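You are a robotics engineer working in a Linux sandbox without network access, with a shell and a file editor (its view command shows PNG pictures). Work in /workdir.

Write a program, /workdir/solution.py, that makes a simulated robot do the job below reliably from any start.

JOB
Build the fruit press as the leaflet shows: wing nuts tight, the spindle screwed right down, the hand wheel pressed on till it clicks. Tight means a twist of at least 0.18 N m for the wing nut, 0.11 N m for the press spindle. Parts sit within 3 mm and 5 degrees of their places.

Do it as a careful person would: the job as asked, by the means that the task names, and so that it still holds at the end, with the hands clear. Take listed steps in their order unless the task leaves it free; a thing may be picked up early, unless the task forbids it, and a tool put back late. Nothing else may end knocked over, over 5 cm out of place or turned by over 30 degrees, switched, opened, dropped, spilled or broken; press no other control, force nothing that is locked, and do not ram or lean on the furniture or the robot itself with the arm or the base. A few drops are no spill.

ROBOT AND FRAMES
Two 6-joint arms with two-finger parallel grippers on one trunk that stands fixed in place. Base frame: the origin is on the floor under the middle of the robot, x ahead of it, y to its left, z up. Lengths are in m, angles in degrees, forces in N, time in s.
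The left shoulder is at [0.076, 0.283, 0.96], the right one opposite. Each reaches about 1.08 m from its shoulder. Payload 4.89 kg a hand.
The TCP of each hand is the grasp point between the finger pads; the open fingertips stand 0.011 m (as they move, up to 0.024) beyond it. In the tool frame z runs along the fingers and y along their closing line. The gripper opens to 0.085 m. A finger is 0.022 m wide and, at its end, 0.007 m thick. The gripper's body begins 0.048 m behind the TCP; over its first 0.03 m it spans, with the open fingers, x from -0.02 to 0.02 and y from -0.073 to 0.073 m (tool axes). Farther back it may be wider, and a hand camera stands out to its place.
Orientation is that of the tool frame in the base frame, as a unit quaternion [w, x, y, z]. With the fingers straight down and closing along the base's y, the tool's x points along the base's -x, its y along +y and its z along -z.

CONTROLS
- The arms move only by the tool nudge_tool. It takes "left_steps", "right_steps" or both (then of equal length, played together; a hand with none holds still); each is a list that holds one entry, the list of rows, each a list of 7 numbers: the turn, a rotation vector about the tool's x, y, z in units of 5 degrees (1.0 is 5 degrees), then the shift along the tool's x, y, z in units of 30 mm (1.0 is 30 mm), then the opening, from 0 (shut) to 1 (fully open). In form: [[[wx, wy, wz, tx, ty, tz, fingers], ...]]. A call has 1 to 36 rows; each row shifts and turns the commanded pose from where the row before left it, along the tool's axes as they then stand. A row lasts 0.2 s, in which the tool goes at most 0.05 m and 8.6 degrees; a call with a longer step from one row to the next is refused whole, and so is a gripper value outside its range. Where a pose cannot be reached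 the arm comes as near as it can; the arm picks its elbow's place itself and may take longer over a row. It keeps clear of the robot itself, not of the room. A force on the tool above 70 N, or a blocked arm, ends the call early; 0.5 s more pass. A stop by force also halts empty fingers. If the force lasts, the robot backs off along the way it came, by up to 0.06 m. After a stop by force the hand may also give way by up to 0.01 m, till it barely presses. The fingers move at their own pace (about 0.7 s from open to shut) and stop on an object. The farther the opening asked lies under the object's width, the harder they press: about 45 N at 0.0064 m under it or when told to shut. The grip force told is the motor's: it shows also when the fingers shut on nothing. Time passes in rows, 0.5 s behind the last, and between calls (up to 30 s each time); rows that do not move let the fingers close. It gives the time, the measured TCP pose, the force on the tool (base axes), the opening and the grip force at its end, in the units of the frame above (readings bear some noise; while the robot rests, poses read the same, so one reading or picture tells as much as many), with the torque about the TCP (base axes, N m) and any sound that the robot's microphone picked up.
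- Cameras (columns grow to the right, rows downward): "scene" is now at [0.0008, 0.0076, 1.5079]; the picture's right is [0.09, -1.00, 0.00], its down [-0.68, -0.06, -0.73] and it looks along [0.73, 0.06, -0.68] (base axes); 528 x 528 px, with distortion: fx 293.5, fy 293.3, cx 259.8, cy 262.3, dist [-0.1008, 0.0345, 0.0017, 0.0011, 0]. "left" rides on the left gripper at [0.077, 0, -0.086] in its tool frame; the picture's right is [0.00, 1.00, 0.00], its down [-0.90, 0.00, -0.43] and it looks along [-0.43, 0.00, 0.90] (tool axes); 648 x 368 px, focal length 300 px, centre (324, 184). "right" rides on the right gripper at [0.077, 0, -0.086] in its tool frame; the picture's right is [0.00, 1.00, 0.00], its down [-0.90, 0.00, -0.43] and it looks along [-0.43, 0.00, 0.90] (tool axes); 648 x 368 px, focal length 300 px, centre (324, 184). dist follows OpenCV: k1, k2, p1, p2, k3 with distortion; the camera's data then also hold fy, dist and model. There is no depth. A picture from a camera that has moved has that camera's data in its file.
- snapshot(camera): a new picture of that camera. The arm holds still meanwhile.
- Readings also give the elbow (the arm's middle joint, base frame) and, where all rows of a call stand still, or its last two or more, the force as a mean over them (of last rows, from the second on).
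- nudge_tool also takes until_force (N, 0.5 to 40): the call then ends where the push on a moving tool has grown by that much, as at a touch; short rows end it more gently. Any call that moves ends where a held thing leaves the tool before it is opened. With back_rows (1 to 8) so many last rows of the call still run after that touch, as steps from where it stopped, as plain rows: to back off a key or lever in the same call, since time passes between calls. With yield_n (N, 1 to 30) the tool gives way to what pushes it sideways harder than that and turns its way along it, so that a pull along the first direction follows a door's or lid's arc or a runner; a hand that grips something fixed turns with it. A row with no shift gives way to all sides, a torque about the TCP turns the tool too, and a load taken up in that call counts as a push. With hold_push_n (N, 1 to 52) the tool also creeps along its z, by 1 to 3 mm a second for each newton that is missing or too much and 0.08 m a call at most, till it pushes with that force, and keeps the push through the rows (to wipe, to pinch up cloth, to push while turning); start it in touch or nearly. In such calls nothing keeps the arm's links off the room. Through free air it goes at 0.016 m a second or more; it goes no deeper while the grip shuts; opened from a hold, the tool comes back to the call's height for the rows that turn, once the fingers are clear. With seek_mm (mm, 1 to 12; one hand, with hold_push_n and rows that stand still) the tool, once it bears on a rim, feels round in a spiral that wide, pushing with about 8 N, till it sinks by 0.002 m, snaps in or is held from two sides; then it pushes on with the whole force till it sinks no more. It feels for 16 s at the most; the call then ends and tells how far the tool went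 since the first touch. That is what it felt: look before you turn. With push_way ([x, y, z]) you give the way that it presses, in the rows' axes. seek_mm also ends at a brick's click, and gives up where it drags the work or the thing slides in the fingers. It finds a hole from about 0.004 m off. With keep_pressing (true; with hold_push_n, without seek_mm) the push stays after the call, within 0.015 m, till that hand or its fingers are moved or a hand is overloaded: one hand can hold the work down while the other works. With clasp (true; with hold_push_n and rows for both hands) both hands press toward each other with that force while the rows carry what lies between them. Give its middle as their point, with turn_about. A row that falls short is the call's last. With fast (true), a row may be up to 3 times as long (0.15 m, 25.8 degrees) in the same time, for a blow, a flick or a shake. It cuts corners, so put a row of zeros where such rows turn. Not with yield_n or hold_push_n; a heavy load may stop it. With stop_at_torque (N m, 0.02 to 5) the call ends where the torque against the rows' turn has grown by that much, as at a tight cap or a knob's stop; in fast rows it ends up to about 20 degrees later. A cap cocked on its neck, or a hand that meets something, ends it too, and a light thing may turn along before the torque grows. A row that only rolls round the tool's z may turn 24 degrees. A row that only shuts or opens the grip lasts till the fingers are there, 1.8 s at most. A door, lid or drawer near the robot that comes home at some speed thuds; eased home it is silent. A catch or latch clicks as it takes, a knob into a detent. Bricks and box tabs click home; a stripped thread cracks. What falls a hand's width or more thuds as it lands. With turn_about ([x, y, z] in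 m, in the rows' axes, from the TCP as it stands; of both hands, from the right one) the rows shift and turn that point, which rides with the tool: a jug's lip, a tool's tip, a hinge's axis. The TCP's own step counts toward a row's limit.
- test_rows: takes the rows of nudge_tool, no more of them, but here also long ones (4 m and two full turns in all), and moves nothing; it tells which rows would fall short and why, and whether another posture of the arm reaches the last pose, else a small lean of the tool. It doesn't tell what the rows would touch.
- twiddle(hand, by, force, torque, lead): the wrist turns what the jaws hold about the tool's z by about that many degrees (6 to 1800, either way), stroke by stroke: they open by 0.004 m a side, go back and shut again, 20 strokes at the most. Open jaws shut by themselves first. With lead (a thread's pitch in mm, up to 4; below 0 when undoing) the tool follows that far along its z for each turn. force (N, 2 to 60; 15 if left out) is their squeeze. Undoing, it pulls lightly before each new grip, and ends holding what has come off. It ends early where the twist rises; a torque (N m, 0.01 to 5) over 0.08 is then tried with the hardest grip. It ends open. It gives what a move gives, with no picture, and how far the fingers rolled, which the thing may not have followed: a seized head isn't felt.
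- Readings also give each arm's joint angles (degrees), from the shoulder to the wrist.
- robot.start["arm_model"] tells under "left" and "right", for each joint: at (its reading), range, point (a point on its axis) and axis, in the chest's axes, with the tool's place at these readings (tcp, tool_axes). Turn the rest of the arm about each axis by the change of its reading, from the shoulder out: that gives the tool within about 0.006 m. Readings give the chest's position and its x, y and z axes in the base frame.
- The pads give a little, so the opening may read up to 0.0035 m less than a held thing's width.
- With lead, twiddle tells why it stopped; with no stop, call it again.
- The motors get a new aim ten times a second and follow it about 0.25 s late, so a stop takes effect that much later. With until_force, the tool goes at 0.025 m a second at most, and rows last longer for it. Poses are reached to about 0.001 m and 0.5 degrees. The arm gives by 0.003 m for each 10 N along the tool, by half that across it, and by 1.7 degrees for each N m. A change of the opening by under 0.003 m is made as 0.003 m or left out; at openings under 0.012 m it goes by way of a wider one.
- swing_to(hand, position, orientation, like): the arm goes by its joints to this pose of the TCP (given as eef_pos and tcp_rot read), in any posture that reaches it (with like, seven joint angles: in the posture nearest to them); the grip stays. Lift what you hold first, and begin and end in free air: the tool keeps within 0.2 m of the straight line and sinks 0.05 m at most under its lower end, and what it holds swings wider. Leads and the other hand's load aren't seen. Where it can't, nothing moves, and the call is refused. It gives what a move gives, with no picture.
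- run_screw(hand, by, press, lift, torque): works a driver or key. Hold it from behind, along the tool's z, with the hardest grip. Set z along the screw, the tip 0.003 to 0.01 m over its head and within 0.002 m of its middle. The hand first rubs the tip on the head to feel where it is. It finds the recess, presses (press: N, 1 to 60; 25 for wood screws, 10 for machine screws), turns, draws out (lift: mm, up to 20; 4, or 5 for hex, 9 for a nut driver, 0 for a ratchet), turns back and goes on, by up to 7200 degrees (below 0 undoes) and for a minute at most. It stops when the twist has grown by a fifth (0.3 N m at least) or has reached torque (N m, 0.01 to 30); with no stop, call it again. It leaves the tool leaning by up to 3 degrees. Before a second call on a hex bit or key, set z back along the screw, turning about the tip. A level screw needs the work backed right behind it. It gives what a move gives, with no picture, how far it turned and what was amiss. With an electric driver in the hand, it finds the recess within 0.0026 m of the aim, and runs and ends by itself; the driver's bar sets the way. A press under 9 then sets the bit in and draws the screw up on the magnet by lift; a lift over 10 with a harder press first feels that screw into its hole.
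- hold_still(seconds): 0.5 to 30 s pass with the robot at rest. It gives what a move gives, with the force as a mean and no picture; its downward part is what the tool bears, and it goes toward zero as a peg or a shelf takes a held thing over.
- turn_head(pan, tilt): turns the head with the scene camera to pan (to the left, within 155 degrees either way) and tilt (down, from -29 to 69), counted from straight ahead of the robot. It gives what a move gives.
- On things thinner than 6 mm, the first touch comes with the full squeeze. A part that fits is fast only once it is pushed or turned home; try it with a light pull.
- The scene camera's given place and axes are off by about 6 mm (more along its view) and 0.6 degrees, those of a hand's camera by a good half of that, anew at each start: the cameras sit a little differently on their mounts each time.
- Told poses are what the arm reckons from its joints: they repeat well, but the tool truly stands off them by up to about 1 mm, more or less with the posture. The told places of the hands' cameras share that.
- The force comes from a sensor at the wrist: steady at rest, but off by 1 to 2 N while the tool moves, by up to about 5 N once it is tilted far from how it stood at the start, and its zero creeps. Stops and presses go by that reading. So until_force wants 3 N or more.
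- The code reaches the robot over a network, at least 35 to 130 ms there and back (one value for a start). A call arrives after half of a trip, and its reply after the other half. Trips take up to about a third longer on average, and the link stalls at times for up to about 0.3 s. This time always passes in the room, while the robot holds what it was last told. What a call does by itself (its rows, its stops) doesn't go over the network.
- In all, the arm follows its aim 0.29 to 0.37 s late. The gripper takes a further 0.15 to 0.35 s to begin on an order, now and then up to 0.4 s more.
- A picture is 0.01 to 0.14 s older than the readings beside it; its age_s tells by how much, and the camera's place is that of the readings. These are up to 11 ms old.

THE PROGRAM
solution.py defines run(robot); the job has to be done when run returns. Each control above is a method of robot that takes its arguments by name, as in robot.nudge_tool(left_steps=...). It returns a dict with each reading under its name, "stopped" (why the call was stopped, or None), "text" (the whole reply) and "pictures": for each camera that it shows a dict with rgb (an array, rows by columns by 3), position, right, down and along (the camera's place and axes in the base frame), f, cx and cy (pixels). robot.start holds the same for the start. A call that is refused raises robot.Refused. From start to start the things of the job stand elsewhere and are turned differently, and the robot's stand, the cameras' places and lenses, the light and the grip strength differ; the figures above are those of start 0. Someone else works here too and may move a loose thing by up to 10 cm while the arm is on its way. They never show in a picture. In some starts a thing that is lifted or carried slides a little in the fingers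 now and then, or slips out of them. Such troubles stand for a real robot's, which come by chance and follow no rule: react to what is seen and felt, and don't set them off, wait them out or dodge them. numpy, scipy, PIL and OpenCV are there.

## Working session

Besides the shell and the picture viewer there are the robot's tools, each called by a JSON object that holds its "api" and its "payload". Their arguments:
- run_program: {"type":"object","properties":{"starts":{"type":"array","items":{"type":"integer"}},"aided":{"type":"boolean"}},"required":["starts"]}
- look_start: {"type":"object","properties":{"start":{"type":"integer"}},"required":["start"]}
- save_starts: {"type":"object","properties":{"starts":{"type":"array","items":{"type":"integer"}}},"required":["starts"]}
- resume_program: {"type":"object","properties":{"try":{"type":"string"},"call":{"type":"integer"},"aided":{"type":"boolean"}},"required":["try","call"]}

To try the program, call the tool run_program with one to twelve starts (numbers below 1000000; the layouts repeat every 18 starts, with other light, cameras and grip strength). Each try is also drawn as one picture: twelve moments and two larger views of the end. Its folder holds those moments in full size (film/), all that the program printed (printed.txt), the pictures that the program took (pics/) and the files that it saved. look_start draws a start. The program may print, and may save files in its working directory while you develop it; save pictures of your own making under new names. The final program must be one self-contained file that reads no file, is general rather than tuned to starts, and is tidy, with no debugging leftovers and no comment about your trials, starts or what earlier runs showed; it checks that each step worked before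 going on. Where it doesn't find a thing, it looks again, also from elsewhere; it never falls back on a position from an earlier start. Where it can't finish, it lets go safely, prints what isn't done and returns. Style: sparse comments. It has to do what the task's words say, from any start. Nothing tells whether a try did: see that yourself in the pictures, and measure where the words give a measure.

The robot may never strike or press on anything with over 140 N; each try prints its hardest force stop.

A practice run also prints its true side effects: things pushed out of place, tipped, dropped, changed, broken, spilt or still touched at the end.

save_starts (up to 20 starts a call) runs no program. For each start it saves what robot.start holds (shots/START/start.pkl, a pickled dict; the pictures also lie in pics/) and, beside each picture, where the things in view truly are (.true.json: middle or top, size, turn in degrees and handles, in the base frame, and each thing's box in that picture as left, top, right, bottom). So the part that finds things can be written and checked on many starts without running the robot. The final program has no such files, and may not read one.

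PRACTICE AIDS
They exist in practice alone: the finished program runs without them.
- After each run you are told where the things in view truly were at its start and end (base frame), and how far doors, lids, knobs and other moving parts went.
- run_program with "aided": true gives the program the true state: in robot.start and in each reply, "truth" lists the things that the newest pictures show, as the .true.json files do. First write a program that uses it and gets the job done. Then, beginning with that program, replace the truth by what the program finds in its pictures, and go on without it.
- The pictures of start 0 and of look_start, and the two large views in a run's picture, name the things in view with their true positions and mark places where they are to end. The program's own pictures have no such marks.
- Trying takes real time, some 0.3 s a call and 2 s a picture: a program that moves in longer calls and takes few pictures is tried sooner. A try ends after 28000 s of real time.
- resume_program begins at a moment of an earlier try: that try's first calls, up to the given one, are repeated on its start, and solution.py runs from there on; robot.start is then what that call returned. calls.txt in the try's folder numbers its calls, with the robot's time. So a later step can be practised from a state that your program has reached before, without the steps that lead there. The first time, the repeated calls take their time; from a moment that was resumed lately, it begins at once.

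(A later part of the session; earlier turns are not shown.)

```bash
cd /workdir; ls; wc -l src/*.py; cat dev/build.py; cat tmp/full.py; free -m
```

```text
dev
pics
runs
shots
solution.py
src
start0
tmp
   70 src/00_head.py
  185 src/10_solids.py
  187 src/20_vision.py
  165 src/30_parts.py
  198 src/40_find.py
  160 src/50_arm.py
  228 src/60_cell.py
  349 src/65_handle.py
  281 src/70_job.py
 1823 total
import sys,glob,pickle,base64
# build.py [experiment.py ...] [state.pkl]: concatenates src/*.py (+ experiment) into solution.py; lines ending in '#dbg' are kept only in experiments
src=''.join(open(f).read() for f in sorted(glob.glob('/workdir/src/*.py')))
if len(sys.argv)>1:
    src+='\n'+open('/workdir/dev/debug.py').read()
    for f in sys.argv[1:]:
        if f.endswith('.pkl'):
            b=open(f,'rb').read(); print('call',pickle.loads(b)['call'])
            src+=f'\nimport base64\nSTATE=_pickle.loads(base64.b64decode({base64.b64encode(b)!r}))\n'
        else: src+='\n'+open(f).read()
else:
    src=''.join(l for l in src.splitlines(True) if not l.rstrip().endswith('#dbg'))
compile(src,'solution.py','exec')
open('/workdir/solution.py','w').write(src); print(len(src.splitlines()),'lines')
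_run=run
@guarded
def run(robot):
    if 'STATE' in globals():
        job=restore(Job,robot,STATE); Job.survey=lambda s:None; globals()['Job']=lambda robot:job
    _run(robot)
               total        used        free      shared  buff/cache   available
Mem:            3984         361        3560          13         284        3623
Swap:              0           0           0
```

```bash
cd /workdir; cat src/00_head.py src/50_arm.py src/60_cell.py
```

```text
import copy
import functools
import itertools
import math

import cv2
import numpy as np
from scipy.spatial.transform import Rotation

X, Y, Z = np.eye(3)
MM = 0.001


def unit(v):
    v = np.asarray(v, float)
    return v / np.maximum(np.linalg.norm(v, axis=-1, keepdims=True), 1e-12)


def turn(axis, degrees):
    return Rotation.from_rotvec(unit(axis) * np.radians(degrees)).as_matrix()


def pose(p=(0, 0, 0), R=np.eye(3)):
    T = np.eye(4)
    T[:3, :3], T[:3, 3] = R, p
    return T


def inv(T):
    return pose(-T[:3, :3].T @ T[:3, 3], T[:3, :3].T)


def apply(T, points):
    return np.asarray(points, float) @ T[:3, :3].T + T[:3, 3]


def shifted(T, by):
    return pose(T[:3, 3] + by, T[:3, :3])


def rotvec(R):
    return Rotation.from_matrix(R).as_rotvec()


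def from_rotvec(w):
    return Rotation.from_rotvec(w).as_matrix()


def angle(a, b):
    return np.degrees(np.arccos(np.clip(unit(a) @ unit(b), -1, 1)))


def heading(v):
    return np.degrees(np.arctan2(v[1], v[0]))


def gap(A, B):
    return np.linalg.norm(A[:3, 3] - B[:3, 3])


def twist(A, B):
    return np.degrees(np.linalg.norm(rotvec(A[:3, :3].T @ B[:3, :3])))


def align(a, b):
    """The smallest rotation that takes direction a to direction b."""
    axis = np.cross(a, b)
    if np.linalg.norm(axis) < 1e-9:
        axis = np.cross(a, X if abs(a[0]) < 0.9 else Y)
    return turn(axis, angle(a, b))


# ---------------------------------------------------------------- an arm

FULL = 0.085
SHOULDER = np.array([0.06, 0.42, 0.96])
UPPER, FORE, SIDESTEP, WRIST, HAND = 0.425, 0.392, 0.134, 0.1, 0.242
MAX_ROLL = 172
STRETCH = 3 * MM


class Mishap(Exception):
    pass


class Arm:
    def __init__(self, robot, side):
        self.robot, self.side = robot, side
        self.mirror = np.array([1, 1 if side == 'left' else -1, 1])
        self.camera, self.heard = Camera(), ''
        self.held = self.hold = self.grip = self.base = None
        self.read(robot.start)
        self.aim, self.opening = self.T, min(self.width, FULL)
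        picture = robot.start['pictures'][side]
        self.mount = inv(self.T) @ pose(picture['position'], camera_axes(picture))

    def read(self, reply):
        w, *xyz = reply[self.side + '_tcp_rot']
        self.T = pose(reply[self.side + '_eef_pos'], Rotation.from_quat([*xyz, w]).as_matrix())
        self.width = reply[self.side + '_width']
        self.force = np.array(reply[self.side + '_contact_force'])
        self.torque = np.array(reply[self.side + '_wrist_torque'])
        self.heard += ''.join(line for line in reply['text'].splitlines() if line.startswith('heard'))
        if 'heard' in reply['text']: log('  HEARD', [line for line in reply['text'].splitlines() if 'heard' in line])  #dbg
        self.reply = reply  #dbg
        return reply

    @property
    def emptied(self):
        return self.held is not None and self.width < max(self.grip.width - 5 * MM, 0.3 * self.grip.width)

    def posture(self, T):
        """The reach to spare, the last joint's angle, and points along the wrist and the forearm."""
        p, x, y, z = (T[:3, k] * self.mirror for k in (3, 0, 1, 2))
        centre = p - HAND * z - SHOULDER
        a = math.atan2(centre[1], centre[0]) + math.asin(min(1, SIDESTEP / math.hypot(*centre[:2])))
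        out, side = np.array([math.cos(a), math.sin(a), 0]), np.array([-math.sin(a), math.cos(a), 0])
        w = np.array([-z[2] * side[1], z[2] * side[0], z[0] * side[1] - z[1] * side[0]])
        sine = math.hypot(*w)
        w /= max(sine, 1e-9)
        joint = centre - WRIST * w
        r, h = joint @ out, joint[2]
        far = math.hypot(r, h)
        spare = min(UPPER + FORE - far, far - 0.3, sine - 0.4)
        rise = math.atan2(h, r) + math.acos(min(1, max(-1, (far ** 2 + UPPER ** 2 - FORE ** 2) / (2 * far * UPPER))))
        elbow, end = UPPER * (out * math.cos(rise) + Z * math.sin(rise)), joint + SIDESTEP * side
        spine = [centre - 0.05 * w, joint, joint - 0.02 * w, joint + 0.07 * side, end, end + 0.02 * side,
                 0.8 * end + 0.2 * elbow, 0.6 * end + 0.4 * elbow]
        roll = math.degrees(math.atan2(-(y @ w) * self.mirror[1], -(x @ w)))
        return spare, roll, (np.array(spine) + SHOULDER) * self.mirror

    def outward(self, p):
        return unit((p - SHOULDER * self.mirror) * [1, 1, 0])

    def rolled(self, p, z, roll):
        """The pose at p that points along z with the last joint at this angle."""
        T = pose(p, align(-Z, z) @ np.diag([-1.0, 1, -1]))
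        return T @ pose(R=turn(Z, (self.posture(T)[1] - roll) * self.mirror[1]))

    def reaches(self, T):
        spare, roll, _ = self.posture(T)
        return spare >= STRETCH and abs(roll) <= MAX_ROLL

    def within_reach(self, T, lean):
        """The pose, leant outward by up to so many degrees and then drawn back, till the arm reaches it."""
        out = self.outward(T[:3, 3])
        for _ in range(12):
            lack = STRETCH - self.posture(T)[0]
            if lack <= 0:
                break
            by = min(lean, np.degrees((lack + 0.3 * MM) / HAND))
            lean -= by
            T = pose(T[:3, 3] - out * (0 if by else lack + 0.3 * MM), turn(np.cross(out, Z), by) @ T[:3, :3])
        return T

    def between(self, A, B, step, swing=7.0):
        """Poses from A to B by a way round that the last joint can go."""
        a, b = self.posture(A)[1], self.posture(B)[1]
        tip = rotvec(align(A[:3, 2], B[:3, 2]))
        n = math.ceil(max(gap(A, B) / step, (abs(b - a) + np.degrees(np.linalg.norm(tip))) / swing, 1e-3))
        return [self.rolled(A[:3, 3] + t * (B[:3, 3] - A[:3, 3]), from_rotvec(t * tip) @ A[:3, 2], a + t * (b - a))
                for t in np.arange(1, n) / n] + [B]

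    def rows(self, poses):
        """At most 36 rows, where they end, and the poses that are left over."""
        rows, A = [], self.aim
        for k, B in enumerate(poses):
            step = inv(A) @ B
            w = rotvec(step[:3, :3])
            only_rolls = np.hypot(*w[:2]) + gap(A, B) < 1e-9
            n = math.ceil(max(np.degrees(np.linalg.norm(w)) / (23 if only_rolls else 8.4), gap(A, B) / 0.049, 1e-3))
            if len(rows) + n > 36 and rows:
                return rows, A, poses[k:]
            for i in range(n):
                shift = from_rotvec(-w * i / n) @ step[:3, 3] / n
                rows.append(np.r_[np.degrees(w) / 5 / n, shift / 0.03, self.opening / FULL].tolist())
            A = B
        return rows, A, []

    def play(self, poses, **options):
        """Run through the poses; tells why the arm stopped, if it did."""
        while poses:
            rows, self.aim, poses = self.rows(poses)
            stopped = self.read(self.robot.nudge_tool(**{self.side + '_steps': [rows]}, **options))['stopped']
            if stopped or 'hold_push_n' in options or gap(self.T, self.aim) > 8 * MM or twist(self.T, self.aim) > 3:
                log('   resync', self.side, diff(self.aim, self.T), (stopped or '')[:95], self.force)  #dbg
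                self.aim = self.T
            if self.emptied:
                raise Mishap(f'the {self.held.part.name} slipped out of the fingers')
            if stopped:
                return stopped
        return None

    def go(self, poses):
        """Move through free air and come to rest."""
        stopped = self.play(poses + poses[-1:])
        if stopped:
            raise Mishap(f'the arm stopped: {stopped}')
        if np.abs(self.T - self.aim)[:3, 3].max() > 0.9 * MM or twist(self.T, self.aim) > 0.7:
            log('   trim', self.side, diff(self.aim, self.T))  #dbg
            self.aim = self.T

    def slide(self, goal, step, **options):
        return self.play(self.between(self.aim, goal, step), **options)

    def wound(self, T):
        """The last joint's angle, counted the way a screw is tightened."""
        return -self.posture(T)[1] * self.mirror[1]

    def roll(self, by, step, **options):
        n = math.ceil(abs(by) / step + 1e-6)
        return self.play([self.aim @ pose(R=turn(Z, by * k / n)) for k in range(1, n + 1)], **options)

    def push_down(self, force, **options):
        self.play([self.aim] * 14, hold_push_n=force, push_way=(-self.aim[2, :3]).tolist(), **options)
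        log('  push', force, options, self.force, [l[:200] for l in self.reply['text'].splitlines() if not l.startswith(('left', 'right', 'chest', 'head', 'time'))])  #dbg

    def twiddle(self, **options):
        reply = self.read(self.robot.twiddle(hand=self.side, **options))
        self.aim, self.opening = self.T, self.width
        return reply['stopped'] or ''

    def fingers(self, opening):
        self.opening = min(opening, FULL)
        self.play([self.aim])

    def look(self):
        picture = self.robot.snapshot(camera=self.side)['pictures'][self.side]
        self.T = pose(self.T[:3, 3], camera_axes(picture) @ self.mount[:3, :3].T)
        return View(picture, self.camera, self.T @ self.mount, self.T, self.width)


# ---------------------------------------------------------------- moving about and looking

SURE, LIKELY, HINT = 0.46, 0.36, 0.28
ARM_RADIUS, LOOSE_HEIGHT = 0.055, 0.12
COUNTS = {RACK: 1, TRAY: 1, LEAFLET: 1, HOOP: 1, CROSSBAR: 1, STRAINER: 1, PLATE: 1, WHEEL: 1, TUBE: 2, SPINDLE: 1,
          STAVE: 10, NUT: 2}
LEFT_SIDE = (RACK, LEAFLET, HOOP, TUBE, STAVE)


def slab(top):
    return Solids([[1.1, 0, top - 0.1, *np.eye(3).ravel(), 0.6, 1.2, 0.1, -1]])


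def levelled(T, height):
    return pose([*T[:2, 3], height], turn(Z, heading(T[:3, 0])))


def backed(T, by):
    return shifted(T, -by * T[:3, 2])


class Cell:
    """The two arms and what is known of the table."""

    def __init__(self, robot):
        self.arms = self.left, self.right = Arm(robot, 'left'), Arm(robot, 'right')
        self.things, self.base, self.busy = [], None, None
        self.surveyed, self.unseen = False, 0.2

    def clutter(self, *without):
        return solids_of(thing for thing in self.things if thing not in without)

    def loose(self, part):
        return [thing for thing in self.things if thing.part is part and not thing.built]

    def missing(self, part):
        return COUNTS[part] - sum(thing is not None and thing.part is part
                                  for thing in self.things + [arm.held for arm in self.arms])

    def room(self, arm, T, clutter, enough):
        """The free room round the arm, its hand and its load at a pose."""
        _, pads, rest = hand_model(round(arm.width / MM))
        points = [pads, rest] + ([apply(arm.hold, arm.held.part.skin)] if arm.held else [])
        return min(clutter.room(apply(T, np.vstack(points)), enough),
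                   clutter.room(arm.posture(T)[2], enough + ARM_RADIUS) - ARM_RADIUS)

    def lowest(self, arm, T):
        return self.room(arm, T, slab(TABLE), 1.0)

    def routes(self, arm, goal):
        """Ways to the goal as three legs: up, over and down."""
        luck = np.random.default_rng(0)
        for k in range(60):
            height = self.unseen + (0.02 + 0.025 * k if k < 9 else luck.uniform(0.02, 0.22))
            ends = [shifted(T, Z * max(0, height - self.lowest(arm, T))) for T in (arm.aim, goal)]
            if k >= 9:
                ends = [shifted(T, luck.normal(0, 0.03, 3) * [1, 1, 0]) for T in ends]
            stops = [arm.aim, *ends, goal]
            lean = 30 if k < 9 else luck.choice([0, 15, 30, 45])
            yield [[arm.within_reach(T, lean) for T in arm.between(A, B, 0.02)] for A, B in zip(stops, stops[1:])]

    def travel(self, arm, goal):
        if self.busy not in (None, arm):
            self.park(self.busy)
        self.busy = arm
        known = self.clutter() + slab(TABLE)
        everything = known + slab(TABLE + self.unseen)
        start, end = (self.room(arm, T, known, 12 * MM) - 1.5 * MM for T in (arm.aim, goal))
        for up, over, down in self.routes(arm, goal):
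            if all(self.room(arm, T, clutter, 12 * MM) >= need for leg, clutter, need in
                   ((over, everything, 11 * MM), (up, known, start), (down, known, end)) for T in leg):
                break
        else:
            raise Mishap('no free way for the arm')
        poses = [T for leg in (up, over, down) if len(leg) > 1 or not np.allclose(leg[0], arm.aim) for T in leg + leg[-1:]]
        arm.go(poses or [goal])

    def park(self, arm):
        self.travel(arm, arm.rolled(np.array([0.5, 0.5, 1.08]) * arm.mirror, -Z, 0))
        self.busy = None

    def viewpoint(self, arm, point, roll, distance, lean):
        ray = turn(Y, -19) @ Z
        clutter = self.clutter() + slab(TABLE + self.unseen)
        for more, farther in sorted(itertools.product(range(0, 61, 4), range(0, 300, 15)), key=lambda k: 5 * k[0] + k[1]):
            z = turn(np.cross(arm.outward(point), Z), min(lean + more, 62)) @ -Z
            T = pose(point)
            for _ in range(3):
                T = arm.rolled(T[:3, 3], z, roll)
                T[:3, 3] = point - T[:3, :3] @ (arm.mount[:3, 3] + ray * (distance + farther * MM))
            if arm.posture(T)[0] > 8 * MM and self.room(arm, T, clutter, 15 * MM) >= 15 * MM:
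                return T
        return None

    def view(self, arm, point, roll, distance=0.27, lean=0):
        """A list with a picture of the point, or an empty one where the arm can't get one."""
        T = self.viewpoint(arm, np.array(point), roll, distance, lean)
        if T is None:
            return []
        self.travel(arm, T)
        view = arm.look()
        if arm.held:
            view.fingers += arm.held.part.shape.solids.moved(view.tool @ arm.hold)
        return [view]

    def views_round(self, arm, point, rolls, distance=0.24):
        rolls = sorted(rolls, reverse=arm.posture(arm.aim)[1] > 0)
        return [view for roll in rolls for view in self.view(arm, point, roll, distance)]

    def nearest(self, point):
        return self.left if point[1] > -0.06 else self.right

    def move_base(self, T):
        shift = T @ inv(self.base.T)
        for thing in self.things:
            if thing.built:
                thing.T = shift @ thing.T
        self.base.T = T

    def find_base(self):
        views = []
        for arm, x, ys in ((self.left, 0.8, (0.25, 0.1, -0.05)), (self.left, 0.95, (0.0, 0.2, 0.4)), (self.right, 0.8, (-0.1, -0.3))):
            views += [view for y in ys for view in self.view(arm, (x, y, TABLE), 0, 0.4)]
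            sweep = Sweep(views, (0.55, -0.45), (1.1, 0.5), 1.5 * MM)
            for thing in find(BASE, sweep, spun(BASE, np.eye(3), [TABLE], (-90, 90)), [], 1, 0.25):
                log('base', show(thing.T), thing.score)  #dbg
                return thing
        raise Mishap('the base was not found')

    def relocate_base(self):
        """Find the base anew, with what stands in it."""
        press = Part('press', joined([thing for thing in self.things if thing.built], self.base.T), green, BASE.paint / MM)
        here, yaw = self.base.middle, heading(self.base.T[:3, 0])
        self.unseen = max(LOOSE_HEIGHT, press.skin[:, 2].max() + 0.01)
        views = self.views_round(self.busy or self.left, here, (-130, -45, 45, 130), 0.35)
        self.unseen = LOOSE_HEIGHT
        sweep = Sweep(views, here - 0.25, here + 0.25, 1.5 * MM)
        for found in find(press, sweep, spun(press, np.eye(3), [TABLE], (yaw - 45, yaw + 45)), [], 1, 0.25):
            log('relocated', diff(self.base.T, found.T), found.score)  #dbg
            self.move_base(levelled(found.T, TABLE))
            self.left.base = self.right.base = self.base.T
            return
        raise Mishap('the base was not found again')

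    def calibrate(self, arm):
        """Fit the camera's mounting to pictures of the base from all sides."""
        middle = apply(self.base.T, 0.06 * Z)
        views = [view for roll, distance, lean in ((-10, 0.2, 0), (-85, 0.32, 25), (-160, 0.2, 10), (160, 0.3, 0), (80, 0.2, 20))
                 for view in self.view(arm, middle, roll, distance, lean)]
        found = fit(BASE.shape, levelled(self.base.T, TABLE), views, (6, 6, 0.1, 0.02, 0.02, 2),
                    reaches=(10, 8, 5, 3, 2, 2, 2), camera=arm.camera)
        log('calib', arm.side, show(found.T), f'{found.score:.2f}', diff(np.eye(4), arm.camera.fix))  #dbg
        if found.score < 0.35:
            raise Mishap('the base was not seen clearly')
        arm.base = found.T
        self.move_base(found.T)
        return views

    def area(self, arm):
        return np.sort([self.base.T[:3, 3] + np.array(corner) * arm.mirror
                        for corner in ((-0.27, -0.1, 0), (0.42, 0.62, 0))], axis=0)

    def scan(self, arm, rolls):
        """Pictures of the arm's side of the table."""
        places = [(0.13, 0.07), (0.13, 0.27), (0.08, 0.45), (-0.11, 0.45), (-0.11, 0.27), (-0.11, 0.08)]
        return [view for k, roll in enumerate(rolls) for x, y in places[::(-1) ** k]
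                for view in self.view(arm, self.base.T[:3, 3] + np.array([x, y, 0.05]) * arm.mirror, roll, 0.28)]

    def confirm(self, thing):
        """Take a closer look at something that was seen faintly."""
        views = self.views_round(self.nearest(thing.middle), thing.middle, (-160, -70, 20, 110), 0.18)
        views = [view.without(self.things) for view in views]
        fits = [settle(thing.part, thing.T, views, self.clutter(), *how) for how in ((), (5, (8, 6, 4, 3, 2, 2), 15))]
        if max(found.score for found in fits) < 0.55:
            fits += [settle(thing.part, T, views, self.clutter()) for T in scattered(thing, 16)]
        thing = max(fits, key=lambda found: found.score - 0.04 * (found is fits[1]))
        log('  confirm', thing.part.name, show(thing.T), f'{thing.score:.2f}')  #dbg
        return thing if thing.score > LIKELY and not overlaps(thing, self.things) else None

    def detect(self, parts, views, area, tiers, doubt=True):
        """Add the missing things of these kinds that the views show."""
        sweep = None
        for tier, part in itertools.product(tiers, parts):
            if not self.missing(part) or tier and not part.grips:
                continue
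            if sweep is None or doubt:
                sweep = Sweep([view.without(self.things) for view in views] if doubt else views, *area)
            ways = rests(part, tier) if part.grips else spun(part, np.eye(3), [TABLE], (-25, 25))
            for thing in find(part, sweep, ways, self.things, self.missing(part) + doubt, HINT if doubt or not part.grips else SURE):
                log('  found', tier, part.name, show(thing.T), f'{thing.score:.2f}')  #dbg
                if self.missing(part) and part.grips and (thing.score < SURE or tier):
                    thing = self.confirm(thing)
                if thing and self.missing(part):
                    self.things.append(thing)

    def survey_side(self, arm, views=()):
        """Forget the loose things on the arm's side, and find them anew."""
        area = self.area(arm)
        views = [*views, *self.scan(arm, (140, -10))]
        self.things = [thing for thing in self.things
                       if thing.built or (thing.middle[1] > self.base.T[1, 3]) != (arm is self.left)]
        parts = [part for part in COUNTS if (part in LEFT_SIDE) == (arm is self.left) or part.grips and self.surveyed]
        self.detect(parts, views, area, [0], False)
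        self.detect(parts, views, area, [0, 1])

    def resurvey(self, place):
        self.survey_side(self.left if place[1] > self.base.T[1, 3] else self.right)

    def survey(self):
        self.base = self.find_base()
        self.base.built, self.things = True, [self.base]
        for arm in (self.right, self.left):
            self.survey_side(arm, self.calibrate(arm))
        self.surveyed, self.unseen = True, LOOSE_HEIGHT

    def search(self, part, near=None):
        """Look for missing things of a kind: round a place first, then all over the table."""
        before = self.missing(part)
        if near is not None:
            near = np.r_[max(near[0], self.base.T[0, 3] - 0.15), near[1], TABLE + 0.04]
            views = self.views_round(self.nearest(near), near, (-150, -90, -30, 30, 90, 150), 0.3)
            self.detect([part], views, (near - 0.2, near + 0.2), range(3))
        for rolls, arm in itertools.product(((70, -90), (170, 10, -140)), self.arms[::1 if part in LEFT_SIDE else -1]):
            if self.missing(part) < before or self.loose(part):
                return
            self.detect([part], self.scan(arm, rolls), self.area(arm), range(3))
```

```bash
cd /workdir; cat src/65_handle.py
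```

```text
# ---------------------------------------------------------------- taking and placing

HOVER, HIGH = 45 * MM, 110 * MM
APPROACH = np.linspace(0, HIGH, 7)[1:]


class BaseMoved(Mishap):
    pass


class Plan:
    """Who takes a thing how, and where to. skew: the fingers close at this angle to it and turn it as they do."""

    def __init__(self, cost, arm, thing, grip, source, skew, target):
        self.cost, self.arm, self.thing, self.grip = cost, arm, thing, grip
        self.source, self.skew, self.target = source, skew, target


def grasp(P, grip, skew=0):
    """The tool's pose for a grip on a part at P, and the width that the fingers have to pass."""
    point, a = apply(P, grip.point), math.radians(abs(skew))
    T = pose(point, turn(Z, skew)) @ shifted(P, -point) @ grip.T if skew else P @ grip.T
    return T, grip.width / math.cos(a) + 0.026 * math.tan(a)


class Handler(Cell):
    def finger_room(self, arm, T, width, others, own):
        """The least room round the pads and, less a margin, round the rest of the arm."""
        _, pads, rest = hand_model(round(min(width, FULL) / MM))
        room = others.room(apply(T, pads), 6 * MM)
        if room > 0:
            room = min(room, (others + own).room(apply(T, rest), 9 * MM) - 3 * MM,
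                       others.room(arm.posture(T)[2], 0.08) - ARM_RADIUS - 8 * MM)
        return room

    def best_pose(self, arm, part, grip, poses, others, rise, limit, skew=0):
        """Among the part's poses, the cheapest at which the arm can hold it so and raise it; and the cost."""
        ranked = []
        for P in poses:
            T, width = grasp(P, grip, skew)
            if T[2, 2] < -0.4 and arm.reaches(T):
                spare, roll, _ = arm.posture(shifted(T, rise * Z))
                if spare >= STRETCH and abs(roll) < MAX_ROLL - 6:
                    ranked.append((0.4 * max(0, 1 - spare / 0.025) + 0.2 * (roll / 170) ** 2 + 0.6 * (1 + T[2, 2])
                                   + 0.8 * max(0, -T[2, 0]), P))
        best = (limit, None)
        for cost, P in sorted(ranked, key=lambda entry: entry[0]):
            if cost < best[0]:
                T, own = grasp(P, grip, skew)[0], part.shape.solids.moved(P)
                room = self.finger_room(arm, T, width + 9 * MM, others, own)
                for Q, opening in [(T, grip.width)] + [(backed(T, by), width + 9 * MM) for by in APPROACH if T[2, 2] > -0.998]:
                    if room > 0.8 * MM:
                        room = min(room, self.finger_room(arm, Q, opening, others, own))
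                cost += 1.2 * (1 - room / (6 * MM)) ** 2
                if room > 0.8 * MM and cost < best[0]:
                    best = (cost, P)
        return best

    def plan(self, thing, targets, entry=0.0, grips=None, arms=None, limit=12.0, skews=(0,), at=None):
        """The best arm and grip to bring a thing to one of the target poses."""
        part, best = thing.part, None
        others = self.clutter(thing) + slab(TABLE)
        sources = [(thing.T if at is None else at) @ S for S in part.alike]
        targets = [T @ S for T in targets for S in part.alike]
        for skew, grip, arm in itertools.product(skews, grips or part.grips, arms or self.arms):
            cost = grip.cost + 0.3 * (arm is not self.busy) + abs(skew) / 12
            if cost < limit:
                first, source = self.best_pose(arm, part, grip, sources, others, 0.0, limit - cost, skew)
                if source is not None:
                    second, target = self.best_pose(arm, part, grip, targets, others, entry + 8 * MM, limit - cost - first)
                    if target is not None:
                        limit = cost + first + second
                        best = Plan(limit, arm, thing, grip, source, skew, target)
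        return best

    def stands(self, thing, R):
        """Free places between the boards' outer edges, each as the poses in which the thing can rest there."""
        part, (x0, y0) = thing.part, self.base.T[:2, 3]
        others = self.clutter(thing)
        others = Solids(others.rows[others.hi[:, 2] > TABLE + 1.5 * BOARD])
        boards = [board.T for board in self.things if board.part in (RACK, TRAY)]
        front = min([T[0, 3] for T in boards] + [x0]) - 0.14
        grid = np.array(list(itertools.product(np.arange(front, x0 + 0.11, 0.015), y0 + np.arange(-0.36, 0.43, 0.015), [TABLE])))
        free = np.minimum(*(others.distance(grid + z * Z) for z in (0.02, 0.06)))
        away = np.linalg.norm(grid - thing.middle, axis=1) + 2 * np.maximum(grid[:, 0] - x0 + 0.03, 0)
        turns = range(0, 360, 30) if abs(R[2, 2]) < 0.9 else range(0, 360 // part.turns, 30) if part.turns else [0]
        for k in np.argsort(away - 6 * np.minimum(free, 0.07)):
            poses = []
            for a in turns if free[k] > 0.022 else ():
                spin = turn(Z, a) @ R
                P = pose(grid[k] - (spin @ part.middle) * [1, 1, 0] - Z * (part.skin @ spin[2]).min(), spin)
                skin = apply(P, part.skin)
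                edges = np.min([(np.abs(apply(inv(T), skin)[:, :2]) - [0.14, 0.135]).max(1) for T in boards] + [1 + 0 * skin[:, 0]], 0)
                lift = Z * BOARD * (edges.max() < 0)
                if (edges.min() > 8 * MM or edges.max() < -4 * MM) and skin[:, 0].min() > front \
                        and others.room(skin + lift, 0.012) >= 0.012:
                    poses.append(shifted(P, lift))
            if poses:
                yield poses

    def plan_staging(self, thing, R, onward):
        """A move that sets the thing down, turned by R, at a place from which there is an onward plan."""
        part, others, plans = thing.part, self.clutter(thing) + slab(TABLE), []
        skews = (0, -15, 15, -30, 30) if abs(thing.T[2, 2]) < 0.7 and part.ends else (0,)
        sources = [thing.T @ S for S in part.alike]
        grips = [grip for grip in part.grips
                 if (R @ grip.T[:3, 2])[2] < -0.4 or R[2, 2] < 0.9
                 if any(self.best_pose(arm, part, grip, sources, others, 0.0, 12.0, skew)[1] is not None
                        for arm in self.arms for skew in skews)]
        for poses in itertools.islice(self.stands(thing, R), 150 if grips else 0):
            poses = [(then.cost, P) for P in poses for then in [onward(P)] if then]
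            move = poses and self.plan(thing, [P for _, P in poses], grips=grips, skews=skews)
            if move:
                move.cost += np.mean([cost for cost, _ in poses])
                plans.append(move)
                if len(plans) == 5:
                    break
        return min(plans, key=lambda plan: plan.cost, default=None)

    def plan_regrip(self, thing, targets, **demands):
        """A move that stands the thing up handily, or else lays it where it can be stood up."""
        def onward(P):
            return self.plan(thing, targets, limit=2.5, at=P, **demands)

        def raising(P):
            foot = np.r_[apply(P, thing.part.middle)[:2], apply(P, thing.part.skin)[:, 2].min()]
            return self.plan(thing, [pose(foot, turn(Z, a)) for a in range(0, 180, 30)], limit=5, at=P)

        move = self.plan_staging(thing, np.eye(3), onward)
        if move is None and thing.part.lies and abs(thing.T[2, 2]) < 0.7:
            up = thing.T[2, :3]
            R = max(thing.part.lies, key=lambda R: max((R @ S[:3, :3].T)[2] @ up for S in thing.part.alike))
            move = self.plan_staging(thing, R, raising)
        return move

    def refit(self, thing, views):
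        """Correct a thing's pose by close views; a small correction is preferred."""
        part, clutter = thing.part, self.clutter(thing)
        found, loose = (fit(part.shape, thing.T, views, sigma, clutter, reaches, part.middle) for sigma, reaches in
                        (((0.5, 0.5, 0.2, 0.15, 0.15, 0.3), (4, 3, 2, 2)), ((3, 3, 0.5, 0.7, 0.7, 6), (9, 6, 4, 3, 2, 2))))
        log('  refit', part.name, f'{found.score:.2f} {loose.score:.2f} | {found.support:.2f} {loose.support:.2f}', diff(thing.T, found.T), diff(thing.T, loose.T))  #dbg
        if max(found.score, loose.score) < 0.45:
            loose = max([loose] + [fit(part.shape, T, views, (2, 2, 0.5, 0.7, 0.7, 5), clutter, (4, 3, 2, 2), part.middle)
                                   for T in scattered(thing, 20)], key=lambda f: f.support)
            log('  scattered', f'{loose.score:.2f} {loose.support:.2f}', diff(thing.T, loose.T))  #dbg
        found = loose if loose.support > found.support + 0.08 else found
        if found.score < 0.27:
            raise Mishap(f'the {part.name} is not where it was')
        thing.T = found.T
        for rack in self.loose(RACK) if part is STAVE else ():
            x, y, _ = apply(inv(rack.T), thing.middle)
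            askew = (heading(rack.T[:3, 0]) - heading(thing.T[:3, 0]) + 90) % 180 - 90
            if abs(y) < 0.135 and min(abs(x - slot) for slot in SLOTS) < 4 * MM and abs(thing.T[2, 2]) > 0.99 and abs(askew) < 5:
                thing.T = pose(thing.T[:3, 3], turn(Z, askew) @ thing.T[:3, :3])

    def relax(self, arm, force, torque):
        """Give way to what has come to push the hand sideways or twist it since these readings."""
        for _ in range(3):
            push, spin = (arm.force - force) * [1, 1, 0], (arm.torque - torque)[2]
            if np.linalg.norm(push) < 2 and abs(spin) < 0.13:
                break
            log('  relax', push, spin)  #dbg
            arm.play([pose(arm.aim[:3, 3] + 0.2 * MM * push, turn(Z, 2.2 * spin) @ arm.aim[:3, :3])] * 3)

    def take(self, plan):
        arm, thing, grip, part = plan.arm, plan.thing, plan.grip, plan.thing.part
        thing.T = plan.source
        others = self.clutter(thing) + slab(TABLE)
        goal, width = grasp(thing.T, grip, plan.skew)
        opening = width + next((slack for slack in (0.024, 0.018, 0.013) if all(
            self.finger_room(arm, backed(goal, by), width + slack, others, thing.solids) > 4 * MM for by in (0, *APPROACH))), 9 * MM)
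        arm.opening = min(opening, FULL)
        self.travel(arm, arm.within_reach(backed(goal, HIGH), 25))
        views = []
        for distance, step in ((HOVER, 5 * MM), (0, 3 * MM)):
            views.append(arm.look())
            self.refit(thing, views)
            goal = grasp(thing.T, grip, plan.skew)[0]
            path = arm.between(arm.aim, backed(goal, HOVER), step) + arm.between(backed(goal, HOVER), backed(goal, distance), step)
            if arm.play([arm.within_reach(T, 25) for T in path] + path[-1:] * arm.reaches(path[-1]), until_force=5):
                raise Mishap(f'the fingers met something on their way to the {part.name}')
        for _ in range(3):
            arm.go([goal])
            force, torque = arm.force, arm.torque
            arm.fingers(0)
            log('  shut', f'{arm.width * 1000:.1f}', arm.force - force, arm.torque - torque, diff(goal, arm.T))  #dbg
            if not -3.5 * MM < arm.width - grip.width < 2.5 * MM:
                raise Mishap(f'the {part.name} was not gripped')
            self.relax(arm, force, torque)
            goal, hold = arm.aim, self.centred(inv(arm.T) @ thing.T, grip)
            path = [arm.within_reach(T, 10) for T in arm.between(goal, shifted(goal, 0.036 * Z), 3 * MM)]
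            stuck = arm.play(path + path[-1:] * 2, until_force=part.weight + 4)
            log('  lifted', f'{arm.width * 1000:.1f}', bool(stuck), arm.force - force, arm.torque - torque)  #dbg
            if not stuck and (force - arm.force)[2] < part.weight + 2.5:
                self.things.remove(thing)
                arm.held, arm.grip, arm.hold = thing, grip, hold
                return
            arm.slide(goal, 2 * MM, until_force=part.weight + 12)
            arm.fingers(opening)
        raise Mishap(f'the {part.name} did not come free')

    @staticmethod
    def centred(hold, grip):
        """The part's pose in the tool once the pads have squared it up."""
        point = apply(hold, grip.point)
        R = align(hold[:3, :3] @ grip.T[:3, 1], Y) @ hold[:3, :3]
        return pose(point * [1, 0, 1] - R @ grip.point, R)

    def check_hold(self, arm, view):
        """Fit the held part's pose in the fingers; tells whether that worked."""
        part, grip, clutter = arm.held.part, arm.grip, self.clutter()

        def attempt(T, sigma, reaches):
            return fit(part.shape, T, [view], sigma, clutter, reaches, grip.point, view.tool[:3, :3])

        T = view.tool @ arm.hold
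        found = attempt(T, (0.5, 0.3, 0.5, 0.3, 0.7, 0.5), (4, 3, 2, 2))
        about = apply(T, grip.point)
        slid = [attempt(pose(about + view.tool[:3, 2] * down * MM, turn(view.tool[:3, 1], a)) @ shifted(T, -about),
                        (2, 0.3, 3, 0.3, 4, 0.5), (10, 7, 4, 3, 2, 2))
                for down, a in itertools.product((0, 4, 9), (0, -6, 6, -14, 14))]
        slid = max(slid, key=lambda f: f.support)
        log('  hold', f'{found.score:.2f} {slid.score:.2f} | {found.support:.2f} {slid.support:.2f} n{found.count}', diff(arm.hold, inv(view.tool) @ found.T), diff(arm.hold, inv(view.tool) @ slid.T))  #dbg
        found = slid if slid.support > found.support + 0.1 else found
        log('  ', versus(part, found.T))  #dbg
        if found.score >= 0.25:
            arm.hold = inv(view.tool) @ found.T
        return found.score >= 0.25

    def check_base(self, arm, view):
        """Follow the base; where little of it shows, the parts on its rods stand in for it."""
        for parts in ((BASE,), (BASE, TUBE, CROSSBAR)):
            frame = [thing for thing in self.things if thing.built and thing.part in parts]
            shape, clutter = joined(frame, self.base.T), self.clutter(*frame)
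            if arm.held:
                clutter += arm.held.part.shape.solids.moved(view.tool @ arm.hold)
            found, loose = (fit(shape, arm.base, [view], (mm, mm, 0.1, 0.03, 0.03, degrees), clutter, reaches)
                            for mm, degrees, reaches in ((1, 0.3, (5, 3, 2, 2)), (4, 2, (12, 8, 5, 3, 2, 2))))
            log('  base', f'{found.score:.2f} {loose.score:.2f} n{found.count}', diff(arm.base, found.T), diff(arm.base, loose.T))  #dbg
            if found.count >= 60:
                break
        else:
            return
        found = loose if loose.score > found.score + 0.1 else found
        if found.score < 0.3:
            raise BaseMoved('the base is not where it was')
        for other in self.arms:
            if other is arm or gap(other.base, found.T) > 3 * MM or twist(other.base, found.T) > 1:
                other.base = found.T
        self.move_base(found.T)

    def bring(self, arm, P):
        """Move the held part to a pose; tells whether the way was free."""
        if arm.play(arm.between(arm.aim, P @ inv(arm.hold), 3 * MM, 2), until_force=6):
            return False
        for _ in range(2):
            off = (P - arm.T @ arm.hold)[:3, 3] * [1, 1, 0]
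            if np.abs(off).max() > 0.55 * MM:
                arm.go([shifted(arm.aim, off)])
        log('  bring', diff(arm.T @ arm.hold, P))  #dbg
        return True

    def line_up(self, arm, seat, entry):
        """Hold the part just above where it starts to enter its seat, which is given in the base's frame."""
        high = arm.within_reach(shifted(arm.base @ seat, (entry + 0.025) * Z) @ inv(arm.hold), 12)
        self.travel(arm, high)
        for above in (7 * MM, 3 * MM):
            view = arm.look()
            if not self.check_hold(arm, view):
                raise Mishap(f'the {arm.held.part.name} does not sit well in the fingers')
            self.check_base(arm, view)
            if not self.bring(arm, shifted(arm.base @ seat, (entry + above) * Z)):
                raise Mishap(f'the {arm.held.part.name} met something above its place')

    def sink(self, arm, by, force):
        """Go down to a floor that is expected so far below, till it pushes back."""
        goal = shifted(arm.aim, -(by + (4 + 0.8 * force) * MM) * Z)
        stopped = arm.slide(goal, (2 if by > 0.05 else 1) * MM, until_force=force)
        log('  sink', f'{by * 1000:.0f}', force, bool(stopped), arm.force, arm.torque, 'z', f'{((arm.T @ arm.hold)[2, 3] - TABLE) * 1000:.1f}')  #dbg

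    def release(self, arm):
        thing, arm.held = arm.held, None
        thing.T = arm.T @ arm.hold
        self.things.append(thing)
        arm.fingers(arm.grip.width + 9 * MM)
        self.back_off(arm)
        return thing

    def back_off(self, arm):
        arm.go([arm.within_reach(T, 10) for T in arm.between(arm.aim, backed(arm.aim, HOVER), 7 * MM)])

    def set_down(self, arm, P):
        self.travel(arm, arm.within_reach(shifted(P, 0.03 * Z) @ inv(arm.hold), 10))
        if self.check_hold(arm, arm.look()):
            if self.bring(arm, shifted(P, 5 * MM * Z)):
                self.sink(arm, 5 * MM, 3)
            self.release(arm).T = P
        else:
            self.sink(arm, 0.06, 3)
            self.things.remove(self.release(arm))
            self.resurvey(P[:3, 3])

    def put_away(self, arm):
        """Set the held thing down at a free place."""
        thing, part, others = arm.held, arm.held.part, self.clutter() + slab(TABLE)
        thing.T = arm.T @ arm.hold
        for R in (np.eye(3), *part.lies):
            for poses in itertools.islice(self.stands(thing, R), 300):
                P = self.best_pose(arm, part, arm.grip, [P @ S for P in poses for S in part.alike], others, 0.03, 2.0)[1]
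                if P is not None:
                    return self.set_down(arm, P)
        raise Mishap(f'there is no free place for the {part.name}')

    def choose(self, part, targets, **demands):
        """The next move with a thing of this kind, and whether it leads straight to a target."""
        things = sorted(self.loose(part), key=lambda thing: (abs(thing.T[2, 2]) < 0.8, gap(thing.T, targets[0])))
        things = [thing for thing in things if gap(thing.T, targets[0]) < 0.04] or things
        plan = None
        for thing in things:
            if abs(thing.T[2, 2]) > 0.8:
                plan = self.plan(thing, targets, limit=plan.cost - 0.1 if plan else 2.5, **demands) or plan
        if plan:
            return plan, True
        for thing in things:
            plan = self.plan_regrip(thing, targets, **demands)
            if plan:
                return plan, False
        for thing in things:
            plan = self.plan(thing, targets, **demands)
            if plan:
                return plan, True
        raise Mishap(f'no way to grip the {part.name} was found')

    def fetch(self, part, targets, **demands):
        """Take a thing of this kind so that it can go to one of the targets, regripping it if need be."""
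        for _ in range(4):
            if not self.loose(part):
                self.search(part)
            if not self.loose(part):
                raise Mishap(f'no {part.name} was found')
            plan, direct = self.choose(part, targets, **demands)
            log('plan', part.name, 'stage' * (not direct), plan.arm.side, f'{plan.cost:.2f} w{plan.grip.width * 1000:.0f}', plan.skew, show(plan.source @ plan.grip.T), '->', show(plan.target @ plan.grip.T))  #dbg
            self.take(plan)
            if direct:
                return plan
            self.set_down(plan.arm, plan.target)
        raise Mishap(f'the {part.name} could not be taken')
```

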